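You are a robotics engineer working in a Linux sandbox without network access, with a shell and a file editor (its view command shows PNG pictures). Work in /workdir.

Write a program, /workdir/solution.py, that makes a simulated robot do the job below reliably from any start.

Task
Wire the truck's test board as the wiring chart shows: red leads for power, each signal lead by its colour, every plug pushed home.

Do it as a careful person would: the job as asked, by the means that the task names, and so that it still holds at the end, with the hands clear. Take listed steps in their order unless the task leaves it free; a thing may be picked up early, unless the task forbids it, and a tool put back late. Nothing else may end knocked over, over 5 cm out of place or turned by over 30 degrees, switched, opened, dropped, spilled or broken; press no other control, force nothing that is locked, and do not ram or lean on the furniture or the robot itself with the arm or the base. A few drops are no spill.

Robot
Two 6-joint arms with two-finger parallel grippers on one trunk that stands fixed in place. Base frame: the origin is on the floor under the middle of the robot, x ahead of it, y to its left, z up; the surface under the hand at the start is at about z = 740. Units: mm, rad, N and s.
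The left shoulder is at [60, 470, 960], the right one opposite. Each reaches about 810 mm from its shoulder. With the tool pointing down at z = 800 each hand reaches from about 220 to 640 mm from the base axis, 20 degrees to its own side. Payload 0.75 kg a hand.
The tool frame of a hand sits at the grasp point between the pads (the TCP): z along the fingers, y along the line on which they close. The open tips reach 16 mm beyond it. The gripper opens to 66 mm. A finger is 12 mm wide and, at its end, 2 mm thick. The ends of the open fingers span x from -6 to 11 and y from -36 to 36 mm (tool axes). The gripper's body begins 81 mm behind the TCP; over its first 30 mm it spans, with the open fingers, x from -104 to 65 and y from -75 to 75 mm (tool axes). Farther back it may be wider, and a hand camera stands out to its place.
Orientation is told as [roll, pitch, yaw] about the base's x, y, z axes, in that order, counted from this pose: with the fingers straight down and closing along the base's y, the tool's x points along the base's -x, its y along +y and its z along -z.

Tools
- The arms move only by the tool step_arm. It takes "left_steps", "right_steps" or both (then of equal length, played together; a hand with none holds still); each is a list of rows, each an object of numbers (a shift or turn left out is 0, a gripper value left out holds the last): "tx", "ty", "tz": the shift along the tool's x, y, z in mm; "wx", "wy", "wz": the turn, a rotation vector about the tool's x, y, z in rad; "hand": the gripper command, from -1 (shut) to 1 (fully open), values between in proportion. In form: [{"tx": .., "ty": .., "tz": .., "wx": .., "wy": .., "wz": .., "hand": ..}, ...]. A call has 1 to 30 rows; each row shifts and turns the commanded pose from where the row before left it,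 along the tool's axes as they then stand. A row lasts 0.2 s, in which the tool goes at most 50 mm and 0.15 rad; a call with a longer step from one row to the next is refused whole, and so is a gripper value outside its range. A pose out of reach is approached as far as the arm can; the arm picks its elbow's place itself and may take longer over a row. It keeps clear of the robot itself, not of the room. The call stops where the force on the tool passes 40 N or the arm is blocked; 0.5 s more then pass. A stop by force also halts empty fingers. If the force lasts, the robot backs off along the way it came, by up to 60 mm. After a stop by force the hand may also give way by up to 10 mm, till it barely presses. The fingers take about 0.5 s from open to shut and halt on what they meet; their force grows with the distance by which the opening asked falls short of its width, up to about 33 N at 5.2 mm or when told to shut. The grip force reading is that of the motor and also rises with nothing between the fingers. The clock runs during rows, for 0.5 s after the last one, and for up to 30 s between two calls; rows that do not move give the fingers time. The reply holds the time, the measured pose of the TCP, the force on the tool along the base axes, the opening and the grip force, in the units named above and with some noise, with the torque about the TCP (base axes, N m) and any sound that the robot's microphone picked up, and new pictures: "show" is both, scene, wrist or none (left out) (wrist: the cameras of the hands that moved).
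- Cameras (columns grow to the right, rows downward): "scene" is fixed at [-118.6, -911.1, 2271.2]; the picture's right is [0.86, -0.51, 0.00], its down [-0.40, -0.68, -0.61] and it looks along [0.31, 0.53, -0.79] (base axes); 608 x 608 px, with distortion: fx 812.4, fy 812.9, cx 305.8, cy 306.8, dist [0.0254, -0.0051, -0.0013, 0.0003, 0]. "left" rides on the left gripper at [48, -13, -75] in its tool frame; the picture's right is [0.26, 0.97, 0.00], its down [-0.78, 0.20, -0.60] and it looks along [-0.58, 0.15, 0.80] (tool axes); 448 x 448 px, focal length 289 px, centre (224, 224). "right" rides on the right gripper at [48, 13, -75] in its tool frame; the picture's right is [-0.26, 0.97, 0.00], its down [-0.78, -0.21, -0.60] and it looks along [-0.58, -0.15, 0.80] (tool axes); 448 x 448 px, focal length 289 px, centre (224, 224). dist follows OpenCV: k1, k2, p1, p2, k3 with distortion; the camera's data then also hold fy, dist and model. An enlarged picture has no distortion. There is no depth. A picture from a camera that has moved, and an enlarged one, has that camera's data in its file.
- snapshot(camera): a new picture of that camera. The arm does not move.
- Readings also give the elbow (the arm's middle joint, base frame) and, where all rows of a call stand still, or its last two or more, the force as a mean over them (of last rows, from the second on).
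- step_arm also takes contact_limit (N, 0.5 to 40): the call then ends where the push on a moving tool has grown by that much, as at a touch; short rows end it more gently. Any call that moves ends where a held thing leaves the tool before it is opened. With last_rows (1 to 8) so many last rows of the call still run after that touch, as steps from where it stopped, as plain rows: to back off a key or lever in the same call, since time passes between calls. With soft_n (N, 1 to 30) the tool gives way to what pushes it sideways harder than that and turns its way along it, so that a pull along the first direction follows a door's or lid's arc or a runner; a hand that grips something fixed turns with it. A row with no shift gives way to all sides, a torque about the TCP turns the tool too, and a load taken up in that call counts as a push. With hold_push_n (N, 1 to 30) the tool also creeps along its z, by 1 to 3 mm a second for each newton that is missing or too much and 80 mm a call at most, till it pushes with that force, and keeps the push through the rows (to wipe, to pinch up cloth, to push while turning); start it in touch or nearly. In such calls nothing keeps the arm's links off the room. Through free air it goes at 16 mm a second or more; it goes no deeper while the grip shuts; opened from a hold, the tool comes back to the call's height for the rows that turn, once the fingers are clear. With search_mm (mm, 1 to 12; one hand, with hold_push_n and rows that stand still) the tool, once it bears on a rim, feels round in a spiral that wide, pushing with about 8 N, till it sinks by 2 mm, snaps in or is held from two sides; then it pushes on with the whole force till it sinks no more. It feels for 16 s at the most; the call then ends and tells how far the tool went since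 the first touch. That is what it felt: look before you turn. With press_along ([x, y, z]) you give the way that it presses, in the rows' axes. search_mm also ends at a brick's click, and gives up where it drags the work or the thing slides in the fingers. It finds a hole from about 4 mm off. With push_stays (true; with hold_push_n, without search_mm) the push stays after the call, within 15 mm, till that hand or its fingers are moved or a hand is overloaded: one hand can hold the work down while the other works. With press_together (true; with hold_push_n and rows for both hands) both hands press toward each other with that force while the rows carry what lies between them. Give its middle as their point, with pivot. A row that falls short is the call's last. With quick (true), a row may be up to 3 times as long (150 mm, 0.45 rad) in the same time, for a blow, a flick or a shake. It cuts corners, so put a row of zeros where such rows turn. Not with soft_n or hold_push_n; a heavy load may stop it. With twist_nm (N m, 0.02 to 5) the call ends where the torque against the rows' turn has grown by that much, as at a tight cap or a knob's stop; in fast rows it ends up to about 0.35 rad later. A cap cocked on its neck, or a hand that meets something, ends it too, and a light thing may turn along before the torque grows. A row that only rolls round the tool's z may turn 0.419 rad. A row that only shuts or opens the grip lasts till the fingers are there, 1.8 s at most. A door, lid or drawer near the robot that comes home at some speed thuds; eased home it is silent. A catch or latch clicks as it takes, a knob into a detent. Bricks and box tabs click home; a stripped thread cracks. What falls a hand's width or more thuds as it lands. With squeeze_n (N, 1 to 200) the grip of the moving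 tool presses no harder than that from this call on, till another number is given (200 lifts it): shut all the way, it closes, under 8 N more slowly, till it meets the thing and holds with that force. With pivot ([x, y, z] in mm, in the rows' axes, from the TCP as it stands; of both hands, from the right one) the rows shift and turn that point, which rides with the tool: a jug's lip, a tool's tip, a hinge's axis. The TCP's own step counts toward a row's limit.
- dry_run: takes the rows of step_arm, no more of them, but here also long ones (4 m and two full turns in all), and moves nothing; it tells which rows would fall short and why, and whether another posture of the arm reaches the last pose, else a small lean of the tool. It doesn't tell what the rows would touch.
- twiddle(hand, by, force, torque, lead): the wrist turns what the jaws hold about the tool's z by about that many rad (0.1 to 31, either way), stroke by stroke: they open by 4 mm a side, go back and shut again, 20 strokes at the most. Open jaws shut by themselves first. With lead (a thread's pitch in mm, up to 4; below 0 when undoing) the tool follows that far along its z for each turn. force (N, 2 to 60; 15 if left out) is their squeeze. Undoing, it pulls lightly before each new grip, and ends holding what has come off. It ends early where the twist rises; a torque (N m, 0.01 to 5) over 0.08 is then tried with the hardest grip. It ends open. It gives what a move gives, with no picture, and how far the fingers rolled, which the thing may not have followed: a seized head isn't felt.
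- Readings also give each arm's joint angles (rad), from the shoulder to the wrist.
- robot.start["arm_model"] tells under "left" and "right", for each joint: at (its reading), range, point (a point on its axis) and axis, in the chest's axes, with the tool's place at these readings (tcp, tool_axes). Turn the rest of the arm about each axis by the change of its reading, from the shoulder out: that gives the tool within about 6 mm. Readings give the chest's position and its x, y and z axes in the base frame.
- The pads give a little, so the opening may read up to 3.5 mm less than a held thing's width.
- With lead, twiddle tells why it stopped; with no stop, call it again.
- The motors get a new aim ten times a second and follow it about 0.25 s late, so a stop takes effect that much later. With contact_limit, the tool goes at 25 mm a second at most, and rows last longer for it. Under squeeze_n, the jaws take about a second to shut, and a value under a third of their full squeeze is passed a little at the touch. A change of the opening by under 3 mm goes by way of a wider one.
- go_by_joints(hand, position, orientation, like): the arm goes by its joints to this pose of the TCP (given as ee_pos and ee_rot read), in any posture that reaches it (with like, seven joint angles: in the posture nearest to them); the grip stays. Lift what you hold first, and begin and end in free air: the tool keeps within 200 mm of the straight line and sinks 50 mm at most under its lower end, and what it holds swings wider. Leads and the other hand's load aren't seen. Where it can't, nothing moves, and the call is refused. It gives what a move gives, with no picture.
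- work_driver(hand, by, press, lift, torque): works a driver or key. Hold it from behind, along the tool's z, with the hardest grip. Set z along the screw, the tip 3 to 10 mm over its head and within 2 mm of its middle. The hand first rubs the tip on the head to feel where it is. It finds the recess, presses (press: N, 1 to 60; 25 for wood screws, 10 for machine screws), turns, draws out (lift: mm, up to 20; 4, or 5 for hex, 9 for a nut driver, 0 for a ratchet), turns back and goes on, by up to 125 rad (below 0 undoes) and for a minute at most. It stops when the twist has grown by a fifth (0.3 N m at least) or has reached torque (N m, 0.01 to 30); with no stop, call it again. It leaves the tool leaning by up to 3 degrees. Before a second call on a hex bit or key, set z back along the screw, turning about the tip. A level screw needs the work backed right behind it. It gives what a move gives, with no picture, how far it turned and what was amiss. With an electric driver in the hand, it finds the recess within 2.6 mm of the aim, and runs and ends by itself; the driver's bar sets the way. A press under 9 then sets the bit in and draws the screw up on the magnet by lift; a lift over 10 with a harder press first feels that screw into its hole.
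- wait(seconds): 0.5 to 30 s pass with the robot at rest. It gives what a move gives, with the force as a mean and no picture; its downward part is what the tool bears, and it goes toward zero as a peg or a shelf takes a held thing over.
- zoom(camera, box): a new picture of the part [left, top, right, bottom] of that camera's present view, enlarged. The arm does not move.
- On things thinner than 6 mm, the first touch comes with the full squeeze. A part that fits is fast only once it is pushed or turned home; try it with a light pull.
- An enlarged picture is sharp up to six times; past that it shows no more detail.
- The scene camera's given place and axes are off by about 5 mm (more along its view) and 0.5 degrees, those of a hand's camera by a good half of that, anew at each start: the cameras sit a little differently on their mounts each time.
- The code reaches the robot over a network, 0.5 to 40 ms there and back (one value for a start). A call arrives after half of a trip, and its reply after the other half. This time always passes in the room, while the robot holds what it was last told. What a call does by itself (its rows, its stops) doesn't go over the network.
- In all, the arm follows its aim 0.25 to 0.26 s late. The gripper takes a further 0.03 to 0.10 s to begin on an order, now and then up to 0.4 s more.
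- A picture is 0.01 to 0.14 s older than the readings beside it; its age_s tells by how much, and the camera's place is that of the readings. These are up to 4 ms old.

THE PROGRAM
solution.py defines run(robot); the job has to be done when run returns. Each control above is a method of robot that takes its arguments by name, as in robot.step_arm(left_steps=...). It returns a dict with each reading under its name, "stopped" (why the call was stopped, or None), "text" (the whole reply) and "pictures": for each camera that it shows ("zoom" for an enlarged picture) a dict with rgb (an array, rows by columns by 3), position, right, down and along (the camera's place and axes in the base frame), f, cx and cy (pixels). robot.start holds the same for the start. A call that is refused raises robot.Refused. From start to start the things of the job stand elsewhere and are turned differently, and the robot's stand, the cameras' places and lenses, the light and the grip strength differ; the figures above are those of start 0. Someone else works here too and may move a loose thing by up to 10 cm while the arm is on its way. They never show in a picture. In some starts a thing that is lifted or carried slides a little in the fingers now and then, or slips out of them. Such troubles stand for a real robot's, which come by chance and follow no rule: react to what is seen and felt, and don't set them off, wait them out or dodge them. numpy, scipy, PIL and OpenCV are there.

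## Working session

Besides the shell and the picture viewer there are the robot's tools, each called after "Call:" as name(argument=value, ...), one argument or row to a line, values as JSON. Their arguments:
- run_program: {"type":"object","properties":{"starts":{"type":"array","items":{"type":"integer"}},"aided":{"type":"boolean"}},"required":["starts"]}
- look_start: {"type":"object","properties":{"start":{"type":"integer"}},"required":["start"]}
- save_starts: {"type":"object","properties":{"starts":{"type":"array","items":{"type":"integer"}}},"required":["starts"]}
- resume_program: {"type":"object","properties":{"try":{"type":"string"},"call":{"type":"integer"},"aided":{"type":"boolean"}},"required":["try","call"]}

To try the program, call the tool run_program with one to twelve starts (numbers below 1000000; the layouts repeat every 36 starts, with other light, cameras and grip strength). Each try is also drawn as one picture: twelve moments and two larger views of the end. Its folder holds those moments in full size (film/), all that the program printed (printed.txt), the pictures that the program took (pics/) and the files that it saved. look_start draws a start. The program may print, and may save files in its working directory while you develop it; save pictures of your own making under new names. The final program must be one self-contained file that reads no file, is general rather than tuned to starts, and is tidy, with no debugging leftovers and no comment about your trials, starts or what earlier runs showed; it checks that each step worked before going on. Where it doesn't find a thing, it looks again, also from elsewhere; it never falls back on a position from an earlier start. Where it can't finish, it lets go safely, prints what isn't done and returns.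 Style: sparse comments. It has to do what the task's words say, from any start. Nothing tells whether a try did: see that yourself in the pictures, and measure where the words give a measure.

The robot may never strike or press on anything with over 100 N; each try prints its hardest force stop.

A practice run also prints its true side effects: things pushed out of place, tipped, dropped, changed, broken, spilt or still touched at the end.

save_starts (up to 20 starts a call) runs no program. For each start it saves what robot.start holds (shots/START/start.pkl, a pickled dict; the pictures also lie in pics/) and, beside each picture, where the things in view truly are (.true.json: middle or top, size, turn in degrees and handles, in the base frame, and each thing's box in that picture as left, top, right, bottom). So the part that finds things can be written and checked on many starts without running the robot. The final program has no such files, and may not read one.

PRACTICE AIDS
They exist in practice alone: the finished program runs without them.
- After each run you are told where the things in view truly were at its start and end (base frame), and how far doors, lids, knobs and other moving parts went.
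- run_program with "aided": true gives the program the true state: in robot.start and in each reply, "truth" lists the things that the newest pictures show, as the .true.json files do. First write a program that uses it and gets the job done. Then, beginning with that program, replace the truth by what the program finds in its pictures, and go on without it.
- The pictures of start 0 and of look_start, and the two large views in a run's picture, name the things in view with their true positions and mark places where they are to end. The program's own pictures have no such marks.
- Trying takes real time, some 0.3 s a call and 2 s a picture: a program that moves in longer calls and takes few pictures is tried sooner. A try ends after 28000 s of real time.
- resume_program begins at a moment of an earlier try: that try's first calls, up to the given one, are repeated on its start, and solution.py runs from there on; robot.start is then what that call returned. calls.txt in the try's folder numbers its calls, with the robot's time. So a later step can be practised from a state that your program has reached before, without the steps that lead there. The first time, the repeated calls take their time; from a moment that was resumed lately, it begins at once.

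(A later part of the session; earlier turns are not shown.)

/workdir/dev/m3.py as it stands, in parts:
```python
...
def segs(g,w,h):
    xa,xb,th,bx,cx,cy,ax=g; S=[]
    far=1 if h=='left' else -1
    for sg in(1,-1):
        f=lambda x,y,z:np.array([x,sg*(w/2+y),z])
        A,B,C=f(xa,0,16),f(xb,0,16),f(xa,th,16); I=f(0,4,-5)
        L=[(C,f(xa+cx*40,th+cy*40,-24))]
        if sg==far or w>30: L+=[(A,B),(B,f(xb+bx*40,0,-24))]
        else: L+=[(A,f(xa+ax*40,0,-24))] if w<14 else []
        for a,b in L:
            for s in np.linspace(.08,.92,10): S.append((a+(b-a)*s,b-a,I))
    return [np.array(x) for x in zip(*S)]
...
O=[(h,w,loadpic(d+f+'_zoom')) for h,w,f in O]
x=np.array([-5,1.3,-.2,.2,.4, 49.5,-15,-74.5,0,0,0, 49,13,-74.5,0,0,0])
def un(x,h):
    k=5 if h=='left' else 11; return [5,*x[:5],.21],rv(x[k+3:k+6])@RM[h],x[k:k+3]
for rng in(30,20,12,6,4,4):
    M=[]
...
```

View /workdir/out/m.png

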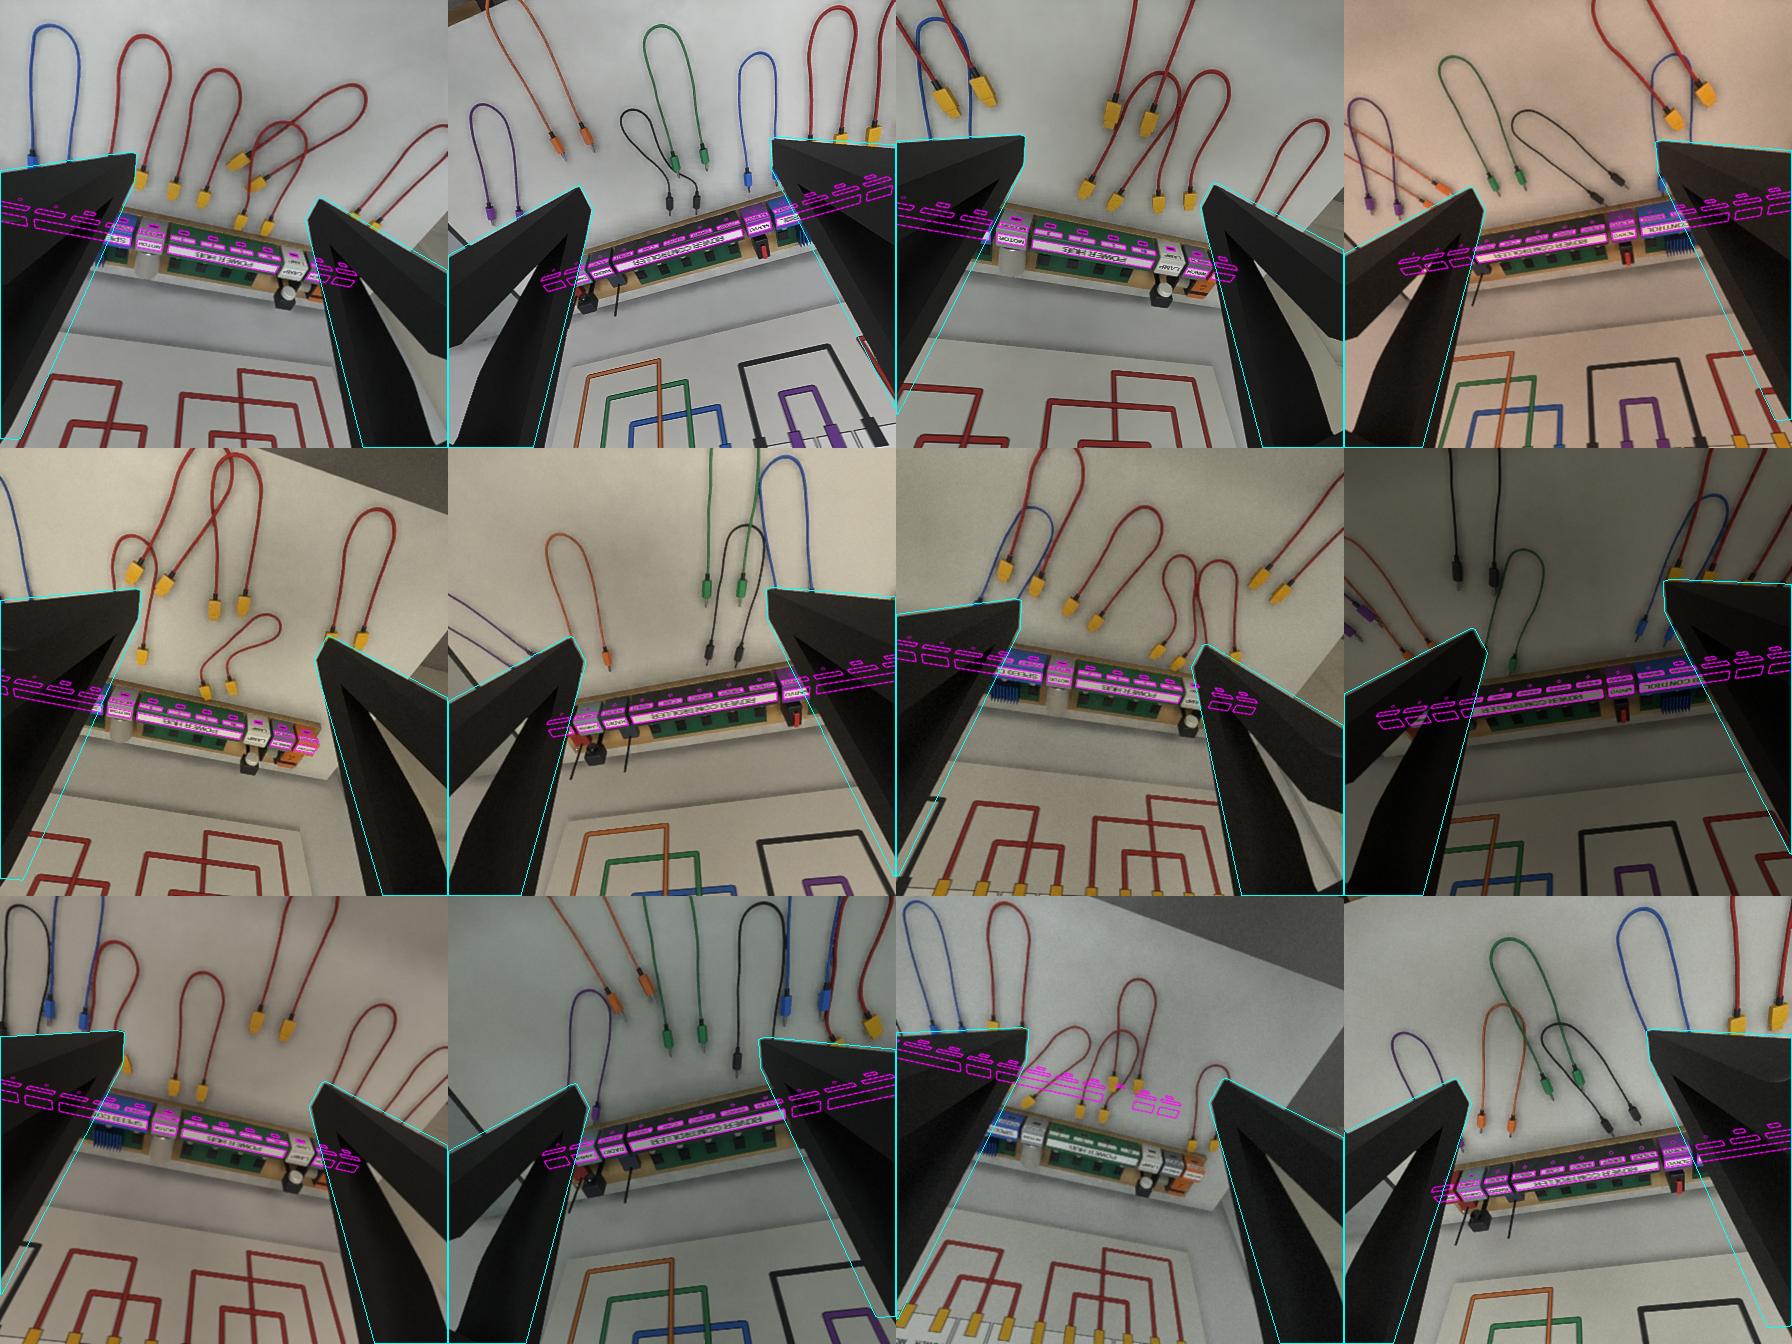

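```bash
cd /workdir; python3 - <<'E'
s=open('dev/m3.py').read()
s=s.replace("xa,xb,th,bx,cx,cy,ax=g","xa,xb,th,bx,cx,cy,ax,sp=g").replace("f(xb+bx*40,0,-24)","f(xb+bx*40,sp*40,-24)").replace("return [5,*x[:5],.21]","return [5,*x[:5],.21,x[17]]").replace("49,13,-74.5,0,0,0])","45,11.3,-72.8,0,0,0,.1])").replace("for rng in(30,20,12,6,4,4)","for rng in(30,20,12,6,4,4,4)")
open('dev/m3.py','w').write(s)
E
python3 dev/m3.py
```

```text
[ -4.913   1.875  -0.337   0.203   0.438  49.868 -15.139 -74.277   0.     -0.001  -0.005  45.144  11.219 -72.845   0.001   0.     -0.001   0.1  ] 0.16618935706489202 0.4376633467656937
[ -4.968   1.844  -0.346   0.199   0.452  49.942 -15.014 -74.286   0.001  -0.002  -0.004  45.052  11.162 -72.839   0.001   0.001  -0.002   0.097] 0.15899643597685428 0.3918958578223578
[ -4.882   2.009  -0.347   0.203   0.442  49.965 -15.007 -74.294   0.001  -0.002  -0.004  45.16   11.233 -72.808   0.002   0.     -0.002   0.097] 0.17460036822047725 0.3112649046214421
[ -4.865   2.033  -0.348   0.204   0.439  49.968 -14.965 -74.334   0.001  -0.002  -0.004  45.128  11.221 -72.817   0.002   0.001  -0.002   0.097] 0.21066389770065103 0.2808527977020696
[ -4.863   2.031  -0.348   0.204   0.439  49.92  -14.993 -74.336   0.001  -0.001  -0.004  45.126  11.226 -72.821   0.002   0.001  -0.002   0.097] 0.20072632276975194 0.2781555702939171
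[ -4.87    2.022  -0.348   0.205   0.438  49.97  -14.942 -74.342   0.002  -0.001  -0.004  45.13   11.197 -72.812   0.002   0.001  -0.002   0.097] 0.18082079410133714 0.27442006369321087
[ -4.876   2.015  -0.348   0.204   0.439  49.928 -14.995 -74.332   0.001  -0.001  -0.004  45.127  11.219 -72.824   0.002   0.001  -0.002   0.097] 0.1967616600827598 0.28048163248060903
left [ 45.051 -13.151 -74.077   0.225] [2.638 1.841 2.719 0.083] [ 38.137 -18.233 -81.747   0.017] [ 50.339  -9.379 -68.683   0.415]
right [ 45.093  13.231 -74.418   0.204] [1.875 1.842 2.895 0.068] [ 41.872   8.451 -82.25    0.006] [ 48.797  16.965 -69.548   0.264]
```

```bash
cd /workdir && ls dev runs && cat dev/p1_core.py
```

```text
dev:
ba.py
ba2.py
base0.py
kin.py
m1.py
m2.py
m3.py
m4.py
mont.py
p1_core.py
t1.py
u.py

runs:
003_start0
004_start0
005_start0
006_start0
"""Wires the test board: finds each lead with the hand cameras, plugs in both ends and checks them.

All places are in the board's frame (mm): the origin is the middle of the row of sockets,
x goes into the board, y to the left and z up.
"""
import cv2
import numpy as np
from scipy.ndimage import gaussian_filter1d
from scipy.spatial.transform import Rotation

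PITCH = 42.0
TABLE = -32.0
TOP = 22.0
HOUSINGS = [(0, 0, (190, 85, 30)), (1, 1, (88, 92, 102)), (2, 2, (175, 175, 168)), (3, 6, (28, 88, 55)),
            (7, 7, (115, 117, 125)), (8, 10, (35, 70, 150)), (11, 11, (100, 42, 130)), (12, 16, (42, 43, 46)),
            (17, 17, (52, 58, 75)), (18, 18, (112, 142, 152)), (19, 19, (150, 38, 40))]
POWER_SOCKETS = 10

SIZE = 448
FOCAL = 288.6
DOWN = np.diag([-1.0, 1.0, -1.0])
TIP_X, TIP_Z = 3.3, 16.0
OPENING = 66.0
JOINTS = [0, 1, 3, 4, 5, 6]
X, Y, Z = np.eye(3)


# ---------------------------------------------------------------- geometry

def turn(vector):
    return cv2.Rodrigues(np.asarray(vector, float))[0]


def turn_of(R):
    return Rotation.from_matrix(R).as_rotvec()


def pose(R, p):
    M = np.eye(4)
    M[:3, :3], M[:3, 3] = R, p
    return M


def inverse(M):
    return pose(M[:3, :3].T, -M[:3, :3].T @ M[:3, 3])


def apply(M, points):
    return np.asarray(points, float) @ M[:3, :3].T + M[:3, 3]


def nudge(M, step):
    """Shifts a pose by step[:3] and turns it about its own origin by step[3:]."""
    return pose(turn(step[3:]) @ M[:3, :3], M[:3, 3] + step[:3])


def gap(A, B):
    """The step that takes pose B to pose A."""
    return np.r_[A[:3, 3] - B[:3, 3], turn_of(A[:3, :3] @ B[:3, :3].T)]


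def shifted(M, by):
    return pose(M[:3, :3], M[:3, 3] + by)


def axes(*columns):
    u, _, v = np.linalg.svd(np.array(columns, float).T)
    return u @ v


def unit(v):
    return v / np.maximum(np.linalg.norm(v, axis=-1, keepdims=True), 1e-9)


def wrap(angle):
    return (angle + np.pi) % (2 * np.pi) - np.pi


def hand_axes(yaw, lean):
    """The fingers point down, leaning by `lean` toward the heading `yaw`."""
    return turn(Z * yaw) @ turn(-Y * lean) @ DOWN


def socket_y(k):
    return (9.5 - k) * PITCH


def sample(image, uv):
    flat = uv.reshape(-1, 2).astype(np.float32)
    count = len(flat)
    grid = np.resize(flat, (count // 1024 + 1, 1024, 2))
    values = cv2.remap(image, grid, None, cv2.INTER_LINEAR, borderValue=(np.nan,) * 3)
    return values.reshape((-1,) + image.shape[2:])[:count].reshape(uv.shape[:-1] + image.shape[2:])


class View:
    """A picture of a hand camera; `cam` is the camera's pose in the board's frame."""

    def __init__(self, picture, arm):
        self.rgb = np.asarray(picture['rgb'], np.float32)
        self.f = picture['f']
        self.centre = np.array([picture['cx'], picture['cy']]) - 0.5
        self.arm, self.width = arm, arm.width
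        self.mount = arm.mount
        self.cam = arm.tool() @ arm.mount
        self.free = self.finger_mask() == 0

    def project(self, points, cam=None):
        cam = self.cam if cam is None else cam
        local = (points - cam[:3, 3]) @ cam[:3, :3]
        return local[..., :2] / np.maximum(local[..., 2:], 1.0) * self.f + self.centre

    def rays(self, uv):
        xy = (np.asarray(uv, float) - self.centre) / self.f
        return np.concatenate([xy, np.ones_like(xy[..., :1])], -1) @ self.cam[:3, :3].T

    def on_level(self, uv, z):
        ray = self.rays(uv)
        return self.cam[:3, 3] + ray * (z - self.cam[2, 3]) / np.minimum(ray[..., 2:], -1e-3)

    def motion(self, points, cam=None):
        """Pixels moved per mm that the points move, as 2 x 3 matrices."""
        cam = self.cam if cam is None else cam
        local = (points - cam[:3, 3]) @ cam[:3, :3]
        depth = np.maximum(local[:, 2, None, None], 1.0)
        return self.f / depth * (cam[:3, :2].T - local[:, :2, None] / depth * cam[:3, 2])

    def finger_mask(self, margin=0.5):
        mask = np.zeros((SIZE, SIZE), np.uint8)
        for side in (1, -1):
            for solid in FINGER:
                points = finger_points(solid, side, self.width)
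                hull = cv2.convexHull(np.round(self.project(points, self.mount) * 8).astype(np.int32))
                cv2.fillConvexPoly(mask, hull, 1, shift=3)
        reach = 2 * int(margin * self.f / 90 + 1) + 1
        return cv2.dilate(mask, cv2.getStructuringElement(cv2.MORPH_ELLIPSE, (reach, reach)))

    def masked(self, image):
        image = image.astype(np.float32)
        image[~self.free] = np.nan
        return image


def strongest(response, offsets):
    """Place and height of each row's peak; the height is zero where there is none."""
    valid = np.isfinite(response).all(1)
    response = np.nan_to_num(response)
    peak = response.argmax(1)
    valid &= (peak > 0) & (peak < response.shape[1] - 1)
    peak = np.clip(peak, 1, response.shape[1] - 2)
    a, b, c = (response[np.arange(len(peak)), peak + k] for k in (-1, 0, 1))
    place = offsets[peak] + 0.5 * (offsets[1] - offsets[0]) * (a - c) / np.minimum(a - 2 * b + c, -1e-6)
    return place, np.where(valid, b, 0.0)


def robust_fit(J, r, noise, prior_mean, prior_info):
    """Solves J x = r with a Gaussian prior, disregarding outliers."""
    x = np.zeros(J.shape[1])
    for scale in (4.0, 3.0, 2.0, 1.5, 1.5):
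        weight = 1 / (1 + ((J @ x - r) / (scale * noise)) ** 2) / noise ** 2
        info = J.T @ (J * weight[:, None])
        x = np.linalg.solve(info + prior_info, J.T @ (weight * r) + prior_info @ prior_mean)
    return x, info, np.abs(J @ x - r) / noise


# ---------------------------------------------------------------- the fingers

# Blade and root of a finger: x from the tip's middle, depth from the gripping face, z.
FINGER = [np.array([[5, 0, 16], [-5, 0, 16], [5, 1.7, 16], [-5, 1.7, 16], [17, 0, -40], [17, 26, -40],
                    [-14.5, 0, -56], [-14.5, 33, -56]], float),
          np.array([[x, y, z] for y in (0, 40) for x, z in
                    ((17, -39), (23, -43), (28, -52), (28, -60), (-14.5, -56))], float)]


def finger_points(points, side, width):
    points = np.asarray(points, float)
    return np.stack([points[..., 0] + TIP_X, side * (points[..., 1] + width / 2), points[..., 2]], -1)


def find_mount(view):
    """Finds the camera's true place on the gripper from the outlines of the open fingers."""
    outline = [((5, 1.7, 16), (11.2, 14.7, -14)), ((5, 0, 16), (-5, 0, 16)), ((-5, 0, 16), (-8.9, 0, -14))]
    points, along, inside = [], [], []
    for side in (1, -1):
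        for ends in outline:
            a, b = finger_points(ends, side, view.width)
            for s in np.linspace(0.1, 0.9, 10):
                points.append(a + s * (b - a))
                along.append(unit(b - a))
                inside.append(finger_points((0, 4, -5), side, view.width))
    points, along, inside = np.array(points), np.array(along), np.array(inside)
    bright = np.minimum(view.rgb.max(2), 130)
    mount = nominal = view.arm.nominal_mount
    zoom = view.f / FOCAL
    for reach in (28, 16, 8, 4, 3):
        uv, motion = view.project(points, mount), view.motion(points, mount)
        normal = unit(np.einsum('nij,nj->ni', motion, along))[:, ::-1] * [1, -1]
        normal *= np.sign(((uv - view.project(inside, mount)) * normal).sum(1))[:, None]
        offsets = np.arange(-reach * zoom, reach * zoom, 0.25)
        profile = sample(bright, uv[:, None] + normal[:, None] * offsets[:, None])
        place, height = strongest(gaussian_filter1d(profile, 4, order=1, mode='nearest'), offsets)
        seen = height > 2
        J = -np.einsum('ni,nij->nj', normal, motion)[seen]
        step, _, misfit = robust_fit(J, place[seen], reach * zoom / 10, nominal[:3, 3] - mount[:3, 3], np.eye(3) / 9)
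        mount = shifted(mount, step)
    return mount, np.sum(misfit < 2.5) / len(points)


# ---------------------------------------------------------------- the board

def board_edges():
    """Short pieces of the edges of labels and holes: middle, half length as a vector, bright side."""
    pieces = []

    def outline(middle, u, v, sign):
        for across, along in ((u, v), (-u, v), (v, u), (-v, u)):
            count = max(1, round(np.linalg.norm(along) / 3.5))
            for s in (np.arange(count) + 0.5) / count * 2 - 1:
                pieces.append((middle + across + s * along, 0.8 * along / count, sign * unit(across)))

    for first, last, colour in HOUSINGS:
        if min(colour) < 150:
            middle = (socket_y(first) + socket_y(last)) / 2
            outline(np.array([15.27, middle, 22.25]), 7.15 * X, (16.58 + (last - first) * PITCH / 2) * Y, -1)
        for k in range(first, last + 1):
            hole = socket_y(k) * Y
            if min(colour) < 150:
                outline(hole + 15.15 * Z, 4.06 * Z, 16.58 * Y, -1)
            if k < POWER_SOCKETS:
                outline(hole, 3.21 * Z, 6.56 * Y, 1)
            else:
                for angle in np.arange(6) * np.pi / 3:
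                    out = np.cos(angle) * Z + np.sin(angle) * Y
                    pieces.append((hole + 2.12 * out, 0.4 * np.cross(X, out), out))
    return [np.array(column) for column in zip(*pieces)]


def board_colours():
    points, colours = [], []
    for first, last, colour in HOUSINGS:
        for y in np.arange(socket_y(last) - 14, socket_y(first) + 15, 7.0):
            for z in (-11, -5, 5, 15):
                points.append((0, y, z))
                colours.append((150, 150, 150) if z > 11 else colour)
            for x in (2, 12, 19, 27):
                points.append((x, y, TOP))
                colours.append((185, 185, 185) if 8 < x < 22 else colour)
            points += [(1, y, -25), (-12, y, TABLE)]
            colours += [(115, 92, 58), (140, 140, 136)]
    return np.array(points, float), np.array(colours, np.float32)


EDGE_AT, EDGE_HALF, EDGE_BRIGHT = board_edges()
PAINT_AT, PAINT = board_colours()


def best_of(score, cov, first, rounds, rng):
    """Random search for the best step within a Gaussian spread; returns the step and its score."""
    root = np.linalg.cholesky(cov)
    tries = rng.normal(size=(first, len(cov)))
    tries[0] = 0
    values = np.zeros(0)
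    for k in range(rounds + 1):
        fresh = tries[len(values):]
        values = np.r_[values, score(fresh @ root.T) - 0.004 * (fresh ** 2).sum(1)]
        order = np.argsort(-values)[:12]
        tries, values = tries[order], values[order]
        if k < rounds:
            spread = 0.35 * 0.7 ** k * rng.uniform(0.2, 1.5, (600, 1))
            tries = np.vstack([tries, np.repeat(tries, 50, 0) + spread * rng.normal(size=(600, len(cov)))])
    return root @ tries[0], values[0]


def match_colours(view, cov):
    """Rough camera pose from the row of coloured housings."""
    scale = view.f / np.linalg.norm(view.cam[[0, 2], 3])
    image = view.masked(cv2.GaussianBlur(view.rgb, (0, 0), 2.5 * scale))
    near = np.abs(PAINT_AT[:, 1] - view.cam[1, 3]) < 1.1 * np.linalg.norm(view.cam[[0, 2], 3]) + 60
    points, paint = (PAINT_AT[near] - view.cam[:3, 3]).astype(np.float32), PAINT[near]

    def score(steps):
        out = []
        for part in np.array_split(steps, len(steps) // 500 + 1):
            R = (Rotation.from_rotvec(part[:, 3:]).as_matrix() @ view.cam[:3, :3]).astype(np.float32)
            local = (points - part[:, None, :3].astype(np.float32)) @ R
            seen = sample(image, local[..., :2] / np.maximum(local[..., 2:], 1) * view.f + view.centre)
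            valid = np.isfinite(seen[..., 0]).astype(np.float32)
            seen = np.nan_to_num(seen)
            count = valid.sum(1)[:, None] + 1e-3
            mean_seen, mean_paint = np.ones(len(points), np.float32) @ seen / count, valid @ paint / count
            flat = seen.reshape(len(part), -1)
            both = flat @ paint.ravel() - (count * mean_seen * mean_paint).sum(1)
            own = np.einsum('ij,ij->i', flat, flat) - (count * mean_seen ** 2).sum(1)
            model = valid @ (paint ** 2).sum(1) - (count * mean_paint ** 2).sum(1)
            out.append(both / np.sqrt(np.abs(own * model) + 1) * (count / (count + 25))[:, 0])
        return np.concatenate(out)

    wide = np.sqrt(np.trace(cov[:3, :3])) > 30
    step, value = best_of(score, cov, 20000 if wide else 2000, 8, np.random.default_rng(0))
    return nudge(view.cam, step), value


def edge_responses(view, grey, cam, reach):
    uv = view.project(EDGE_AT, cam)
    chosen = np.flatnonzero(((uv > 2) & (uv < SIZE - 3)).all(1))
    at, half, bright = EDGE_AT[chosen], EDGE_HALF[chosen], EDGE_BRIGHT[chosen]
    motion = view.motion(at, cam)
    normal = unit(np.einsum('nij,nj->ni', motion, half))[:, ::-1] * [1, -1]
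    pull = np.einsum('ni,nij->nj', normal, motion)
    scale = (pull * bright).sum(1)
    pull /= scale[:, None]
    offsets = np.arange(-reach - 0.5, reach + 0.51, 0.1)
    spots = (at[:, None, None] + half[:, None, None] * np.linspace(-1, 1, 5)[:, None, None]
             + bright[:, None, None] * offsets[:, None])
    profile = sample(grey, view.project(spots, cam)).mean(1)
    response = gaussian_filter1d(profile, 2.0, axis=1, order=1, mode='nearest')[:, 5:-5] * 10
    response[np.abs(scale) < 0.5] = np.nan
    J = -np.hstack([pull, np.cross(at - cam[:3, 3], pull)])
    return response, offsets[5:-5], J, np.abs(scale)


def match_edges(view, start, cov):
    """Camera pose from the board's edges: the pose, its information matrix and the share that fits."""
    grey = view.masked(view.rgb.mean(2))
    response, offsets, J, scale = edge_responses(view, grey, start, 6.0)
    usable = np.isfinite(response[:, len(offsets) // 2])
    if usable.sum() < 12:
        return view.cam, np.zeros((6, 6)), 0.0
    votes = gaussian_filter1d(np.clip(np.nan_to_num(response[usable]) / 50, 0, 1), 3.0, axis=1)

    def score(steps):
        index = np.clip(np.round((steps @ J[usable].T - offsets[0]) * 10).astype(int), 0, len(offsets) - 1)
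        return votes[np.arange(len(votes)), index].mean(1)

    limit = np.linalg.inv(np.linalg.inv(cov) + J[usable].T @ J[usable] / usable.sum() / 4.0 ** 2)
    cam = nudge(start, best_of(score, limit, 3000, 8, np.random.default_rng(0))[0])
    for reach in (1.2, 0.8, 0.6, 0.6):
        response, offsets, J, scale = edge_responses(view, grey, cam, reach)
        place, height = strongest(response, offsets)
        seen = height > 15
        noise = np.hypot(0.1, 0.25 / scale[seen]) * reach / 0.6
        step, info, misfit = robust_fit(J[seen], place[seen], noise, gap(view.cam, cam), np.linalg.inv(cov))
        cam = nudge(cam, step)
    good = np.sum(misfit < 1.5)
    return cam, info, good / (np.isfinite(response).all(1).sum() + 8)


class Calibration:
    """Kalman filter for the board's place (x, y, z, yaw) and the joints' reading errors of both arms."""

    def __init__(self):
        self.state = np.r_[500.0, 0.0, 740.0 - TABLE, 0.0, np.zeros(12)]
        joints = [0.012, 0.015, 0.02, 0.05, 0.05, 0.05]
        self.cov = np.diag(np.r_[60.0, 50.0, 3.0, 0.08, joints, joints] ** 2)

    def board(self):
        return pose(turn(Z * self.state[3]), self.state[:3])

    def drift(self, part, travel):
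        """Play and sag change with every move."""
        play = np.array([0.001, 0.001, 0.0015, 0.005, 0.004, 0.005])
        change = play ** 2 * (np.minimum(np.abs(travel) / 0.02, 1) ** 2 * 0.3 + 5 * np.abs(travel))
        self.cov[part, part] += np.diag(change + 1e-8)

    def sensitivity(self, view):
        arm, into = view.arm, inverse(self.board())[:3, :3]
        M, J = arm.forward(arm.q + self.state[arm.part])
        J[:3] += np.cross(J[3:].T, M[:3, :3] @ arm.mount[:3, 3]).T
        H = np.zeros((6, len(self.state)))
        H[:3, arm.part], H[3:, arm.part] = into @ J[:3], into @ J[3:]
        H[:3, :3] = -into
        H[:, 3] = -np.r_[np.cross(Z, view.cam[:3, 3]), Z]
        return H

    def sight(self, view):
        """Places the view by the board in it and learns from that; tells whether the board was found."""
        H = self.sensitivity(view)
        floor = np.diag(np.r_[[0.1] * 3, [0.0007] * 3] ** 2)
        cov = H @ self.cov @ H.T + floor
        start = view.cam
        if np.sqrt(np.trace(cov[:3, :3])) > 9:
            start, view.likeness = match_colours(view, cov)
            if view.likeness < 0.4:
                return False
        cam, info, view.share = match_edges(view, start, cov)
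        if view.share < 0.35:
            return False
        weight = np.linalg.inv(cov)
        before = self.state.copy()
        for _ in range(3):
            miss = gap(cam, view.cam) + H @ (self.state - before)
            self.state = before + self.cov @ H.T @ weight @ miss
            view.cam = view.arm.tool() @ view.arm.mount
        known = weight - weight @ np.linalg.inv(weight + info / 3) @ weight
        self.cov = self.cov - self.cov @ H.T @ known @ H @ self.cov
        view.cam = cam
        return True


# ---------------------------------------------------------------- the arms

class Arm:
    def __init__(self, robot, name, calibration):
        self.robot, self.name, self.calibration = robot, name, calibration
        self.side = 1 if name == 'left' else -1
        self.part = slice(4, 10) if name == 'left' else slice(10, 16)
        model, chest = robot.start['arm_model'][name], np.array(robot.start['chest position'])
        self.q0 = np.array(model['at'])[JOINTS]
        self.limits = np.array(model['range'])[JOINTS]
        self.pivots = np.array(model['point'])[JOINTS] + chest
        self.hinges = unit(np.array(model['axis'])[JOINTS])
        self.tool0 = pose(axes(*model['tool_axes']), model['tcp'] + chest)
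        s = self.side
        self.nominal_mount = pose(axes((0.2561 * s, 0.9666, 0), (-0.7756, 0.2055 * s, -0.5968),
                                       (-0.5769, 0.1529 * s, 0.8024)), (48.3, -12.8 * s, -74.6))
        self.mount = self.nominal_mount
        self.q = self.q0.copy()
        self.take(robot.start)

    def forward(self, q):
        M, hinges, pivots = np.eye(4), [], []
        for hinge, pivot, angle in zip(self.hinges, self.pivots, q - self.q0):
            hinges.append(M[:3, :3] @ hinge)
            pivots.append(apply(M, pivot))
            R = turn(hinge * angle)
            M = M @ pose(R, pivot - R @ pivot)
        M, hinges = M @ self.tool0, np.array(hinges)
        return M, np.vstack([np.cross(hinges, M[:3, 3] - pivots).T, hinges.T])

    def solve(self, target, q):
        """Joint angles for a pose in the base frame, or None."""
        for _ in range(40):
            M, J = self.forward(q)
            step = np.linalg.lstsq(J, gap(target, M), rcond=None)[0]
            q = q + step / max(1.0, np.abs(step).max() / 0.3)
            if np.abs(step).max() < 1e-5:
                return q
        return None

    def set_reading(self, M, guess):
        q = self.solve(M, guess)
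        q = guess if q is None else q
        self.calibration.drift(self.part, q - self.q)
        self.q, self.reading = q, M

    def take(self, reply):
        get = lambda key: np.array(reply[f'{self.name}_{key}'], float)
        self.set_reading(pose(Rotation.from_euler('xyz', get('ee_rot')).as_matrix() @ DOWN, get('ee_pos')),
                         get('joint angles')[JOINTS])
        self.width, self.force = float(get('grip_width')), get('contact_force')
        self.reply = reply

    def tool(self):
        """The true pose of the tool in the board's frame."""
        return inverse(self.calibration.board()) @ self.forward(self.q + self.calibration.state[self.part])[0]

    def joints_for(self, target):
        """The joint readings at which the tool truly stands at `target`, or None if out of reach."""
        M = self.calibration.board() @ target
        out = M[:3, 3] - 200 * M[:3, 2] - self.pivots[1]
        heading = -self.side * np.arctan2(out[1], out[0])
        q = self.solve(M, np.array([heading, 0.5, 1.6, 0.0, 1.1, heading]))
        if q is None:
            return None
        q = q - self.calibration.state[self.part]
        inside = (q > self.limits[:, 0] + 0.04).all() and (q < self.limits[:, 1] - 0.04).all()
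        return q if inside and q[2] > 0.35 else None

    def reading_for(self, target):
        q = self.solve(self.calibration.board() @ target, self.q + self.calibration.state[self.part])
        if q is None:
            q = self.joints_for(target)
            return None if q is None else self.forward(q)[0]
        return self.forward(q - self.calibration.state[self.part])[0]

    def rows(self, poses, speed=45.0):
        """Rows that lead through the poses, which are given as the arm would read them."""
        rows, here = [], self.reading
        for there in poses:
            step = gap(there, here)
            count = int(max(np.linalg.norm(step[:3]) / speed, np.linalg.norm(step[3:]) / 0.13)) + 1
            for k in range(count):
                R = turn(step[3:] * k / count) @ here[:3, :3]
                values = np.r_[R.T @ step[:3], R.T @ step[3:]] / count
                rows.append(dict(zip(('tx', 'ty', 'tz', 'wx', 'wy', 'wz'), values.tolist())))
            here = there
        return rows

    def send(self, rows, **options):
        for first in range(0, len(rows), 30):
            self.take(self.robot.step_arm(**{f'{self.name}_steps': rows[first:first + 30]}, **options))
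            if self.reply['stopped']:
                break
        return self.reply

    def go(self, *targets, speed=45.0, opening=None, rest=0, **options):
        poses = [self.reading_for(target) for target in targets]
        if any(M is None for M in poses):
            return None
        rows = self.rows(poses, speed) + [{'tx': 0.0} for _ in range(rest)]
        if opening is not None:
            rows[0]['hand'] = 2 * opening / OPENING - 1
        return self.send(rows, **options)

    def grip(self, opening, **options):
        return self.send([{'hand': 2 * opening / OPENING - 1}], **options)

    def look(self, box=None):
        if box is None:
            picture = self.robot.snapshot(camera=self.name)['pictures'][self.name]
        else:
            picture = self.robot.zoom(camera=self.name, box=box)['pictures']['zoom']
        return self.view(picture)

    def view(self, picture):
        cam = pose(axes(picture['right'], picture['down'], picture['along']), picture['position'])
        self.set_reading(cam @ inverse(self.nominal_mount), self.q)
        return View(picture, self)

    def look_at(self, point, size):
        """An enlarged picture, `size` pixels of the whole view wide, around a point."""
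        local = apply(inverse(self.tool() @ self.mount), point)
        size = int(np.clip(size, SIZE // 6 + 1, SIZE))
        corner = np.clip(local[:2] / max(local[2], 1.0) * FOCAL + SIZE / 2 - size / 2, 0, SIZE - size)
        left, top = (int(v) for v in corner)
        return self.look([left, top, left + size, top + size])
```

```bash
cd /workdir && cat dev/u.py dev/mont.py dev/t1.py && cat solution.py | head -150
```

```text
import json,cv2,numpy as np,pickle,glob,os
from scipy.spatial.transform import Rotation as Rot
np.set_printoptions(precision=2,suppress=True,linewidth=200)
def loadpic(f):
    f=f[:-4] if f.endswith('.png') else f
    d=json.load(open(f+'.json')); d={k:(np.array(v) if isinstance(v,list) else v) for k,v in d.items()}
    d['rgb']=cv2.imread(f+'.png')[...,::-1].copy(); return d
def camR(p):
    R=np.array([p['right'],p['down'],p['along']]).T
    u,_,v=np.linalg.svd(R); return u@v
def ray(p,u,v): return camR(p)@np.array([(u-p['cx'])/p['f'],(v-p['cy'])/p['f'],1])
def onz(p,u,v,z):
    r=ray(p,u,v); return p['position']+r*(z-p['position'][2])/r[2]
def proj(p,P):
    q=(P-p['position'])@camR(p); return q[...,:2]/q[...,2:]*p['f']+[p['cx'],p['cy']]
def rectify(p,O,U,V,nu,nv,s):
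    g=np.stack(np.meshgrid(np.arange(nu*s)/s,np.arange(nv*s)/s),-1)
    uv=proj(p,np.array(O)+g[...,:1]*np.array(U)+g[...,1:]*np.array(V)).astype(np.float32)
    return cv2.remap(p['rgb'],uv[...,0],uv[...,1],cv2.INTER_CUBIC)
def grid(im,s,step=10):
    im=im.copy()
    for k in range(0,im.shape[1],s*step): im[:6,k]=255; im[-6:,k]=255
    for k in range(0,im.shape[0],s*step): im[k,:6]=255; im[k,-6:]=255
    return im
def save(n,im): cv2.imwrite(f'/workdir/out/{n}.png',np.ascontiguousarray(im[...,::-1]))
import sys, cv2, numpy as np
def mont(files, out, cols=3, size=None):
    ims=[cv2.imread(f) if isinstance(f,str) else f for f in files]
    if size: ims=[cv2.resize(i,(size,int(size*i.shape[0]/i.shape[1])),interpolation=cv2.INTER_AREA if size<i.shape[1] else cv2.INTER_CUBIC) for i in ims]
    h=max(i.shape[0] for i in ims); w=max(i.shape[1] for i in ims)
    rows=(len(ims)+cols-1)//cols
    M=np.zeros((rows*h,cols*w,3),np.uint8)
    for k,i in enumerate(ims):
        M[k//cols*h:k//cols*h+i.shape[0],k%cols*w:k%cols*w+i.shape[1]]=i
    cv2.imwrite(out,M)
if __name__=='__main__':
    mont(sys.argv[4:],sys.argv[1],int(sys.argv[2]),int(sys.argv[3]) or None)
import sys,time; sys.path.insert(0,'dev')
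from u import pickle,save
from p1_core import *
np.set_printoptions(precision=2,suppress=True,linewidth=200)
class Rb: pass
def draw(v,z=1):
    im=cv2.resize(np.clip(v.rgb,0,255).astype(np.uint8),None,fx=z,fy=z,interpolation=cv2.INTER_CUBIC)
    for a,b in zip(v.project(EDGE_AT-EDGE_HALF),v.project(EDGE_AT+EDGE_HALF)):
        if abs(a).max()<2000: cv2.line(im,tuple((((a+.5)*z-.5)*16).astype(int)),tuple((((b+.5)*z-.5)*16).astype(int)),(255,0,255),1,cv2.LINE_AA,4)
    c,_=cv2.findContours(cv2.resize((~v.free).astype(np.uint8),None,fx=z,fy=z),cv2.RETR_LIST,cv2.CHAIN_APPROX_NONE); cv2.drawContours(im,c,-1,(0,255,255),1)
    return im
if __name__=='__main__':
  ims=[]
  for s in range(36):
    r=Rb(); r.start=pickle.load(open(f'shots/{s}/start.pkl','rb')); c=Calibration(); t=time.time(); o=[]
    for h in('left','right'):
        a=Arm(r,h,c); v=a.view(r.start['pictures'][h]); a.mount,q=find_mount(v); v=a.view(r.start['pictures'][h]); v.share=0
        ok=c.sight(v); o.append(f'{q:.2f} {ok} {v.likeness:.2f} {v.share:.2f}'); ims.append(draw(v))
    print(s,*o,c.state[:3],'%.1f'%np.degrees(c.state[3]),np.sqrt(np.diag(c.cov))[:4],'%.1f'%(time.time()-t))
  save('m',np.vstack([np.hstack(ims[i:i+4]) for i in(0,4,8)]))
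import numpy as np, pickle, time
from scipy.spatial.transform import Rotation as Rot
R0=np.diag([-1.,1,-1])
def rpy(r,p,y): return Rot.from_euler('xyz',[r,p,y]).as_matrix()@R0
class X:
    def __init__(s,robot):
        s.r=robot; s.last=robot.start; s.log=[]; s.cmd={}; s.t0=time.time()
        for h in ('left','right'): s.cmd[h]=s.pose(h)
    def pose(s,h): return np.array(s.last[h+'_ee_pos'],float), rpy(*s.last[h+'_ee_rot'])
    def rec(s,tag,r):
        if 'left_ee_pos' in r or 'right_ee_pos' in r: s.last={**s.last,**r}
        s.log.append((tag,{k:(v if k!='pictures' else {c:{a:b for a,b in p.items() if a!='rgb'} for c,p in v.items()}) for k,v in r.items()}))
        return r
    def rows(s,h,p,R,hand=None,v=40,w=0.12,still=0):
        p0,Ra=s.cmd[h]; rv=Rot.from_matrix(Ra.T@R).as_rotvec()
        n=int(max(1,np.ceil(np.linalg.norm(p-p0)/v),np.ceil(np.linalg.norm(rv)/w)))
        rows=[]
        for i in range(n):
            Ri=Ra@Rot.from_rotvec(rv*i/n).as_matrix(); d=Ri.T@(p-p0)/n
            rows.append(dict(zip(('tx','ty','tz','wx','wy','wz'),map(float,[*d,*(rv/n)]))))
        if hand is not None: rows[0]['hand']=hand
        s.cmd[h]=(np.array(p,float),R)
        return rows+[{'tx':0.0}]*still
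    def go(s,h,p,R=None,hand=None,v=40,still=0,tag='',**kw):
        p=np.array(p,float); R=s.cmd[h][1] if R is None else R
        t=time.time()
        r=s.rec(('go',h,p,R),s.r.step_arm(**{h+'_steps':s.rows(h,p,R,hand,v,still=still)},**kw))
        q,Q=s.pose(h)
        print(tag,h,'t=%.1f real %.1f'%(r['clock'],time.time()-t),'cmd',p.round(1),'err',(q-p).round(1),'rot',np.degrees(Rot.from_matrix(Q@R.T).as_rotvec()).round(1),'F',r[h+'_contact_force'],'w',r[h+'_grip_width'],r['stopped'])
        return r
    def snap(s,c): return s.rec(('snap',c),s.r.snapshot(camera=c))
    def zoom(s,c,b): return s.rec(('zoom',c,b),s.r.zoom(camera=c,box=list(map(int,b))))
    def save(s): pickle.dump(s.log,open('log.pkl','wb')); print('real',time.time()-s.t0)
def box(x,h,P,size):
    p=x.pic; R=np.array([p['right'],p['down'],p['along']]).T; q=(np.array(P)-p['position'])@R; u=q[:2]/q[2]*p['f']+224
    u=np.clip(u,size/2,448-size/2); return [*(u-size/2),*(u+size/2)]
def run(robot):
    x=X(robot)
    for h,P,views in (('left',[511,215,744],[([500,225,830],0.0),([540,225,850],0.3),([480,215,800],-0.4),([490,150,830],0)]),
                      ('right',[490,-150,744],[([490,-160,830],0.0),([535,-170,850],0.3),([470,-160,800],-0.4),([480,-90,830],-0.1)])):
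        for p,pitch in views:
            x.pic=x.go(h,p,rpy(0,pitch,0),still=3,show='wrist')['pictures'][h]
            x.zoom(h,[112,90,336,314]); x.zoom(h,box(x,h,P,112))
        x.go(h,[400,250 if h=='left' else -250,900],rpy(0,0,0))
        x.go(h,[380,250 if h=='left' else -250,900],rpy(0,0.3,0))
        for hand in (1,0,-0.5):
            x.go(h,x.cmd[h][0],hand=hand,still=3,show='wrist'); x.zoom(h,[110,110,340,340])
        x.zoom(h,[170,150,280,260])
        x.go(h,[330,350 if h=='left' else -350,1000],rpy(0,0,0))
    x.save()
```

```bash
cd /workdir && ls runs/006_start0/pics | head -60; ls shots/0 shots/0/pics; python3 dev/mont.py out/m.png 4 400 $(ls runs/006_start0/pics/*.png | head -16)
```

```text
000_left.json
000_left.png
000_right.json
000_right.png
000_scene.json
000_scene.png
001_left.json
001_left.png
002_zoom.json
002_zoom.png
003_zoom.json
003_zoom.png
004_left.json
004_left.png
005_zoom.json
005_zoom.png
006_zoom.json
006_zoom.png
007_left.json
007_left.png
009_zoom.json
009_zoom.png
010_zoom.json
010_zoom.png
011_left.json
011_left.png
012_zoom.json
012_zoom.png
013_zoom.json
013_zoom.png
016_left.json
016_left.png
018_zoom.json
018_zoom.png
019_left.json
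019_left.png
020_zoom.json
020_zoom.png
021_left.json
021_left.png
022_zoom.json
022_zoom.png
023_zoom.json
023_zoom.png
025_right.json
025_right.png
027_zoom.json
027_zoom.png
028_zoom.json
028_zoom.png
029_right.json
029_right.png
030_zoom.json
030_zoom.png
031_zoom.json
031_zoom.png
032_right.json
032_right.png
033_zoom.json
033_zoom.png
shots/0:
pics
start.pkl

shots/0/pics:
000_left.json
000_left.png
000_left.true.json
000_right.json
000_right.png
000_right.true.json
000_scene.json
000_scene.png
000_scene.true.json
```

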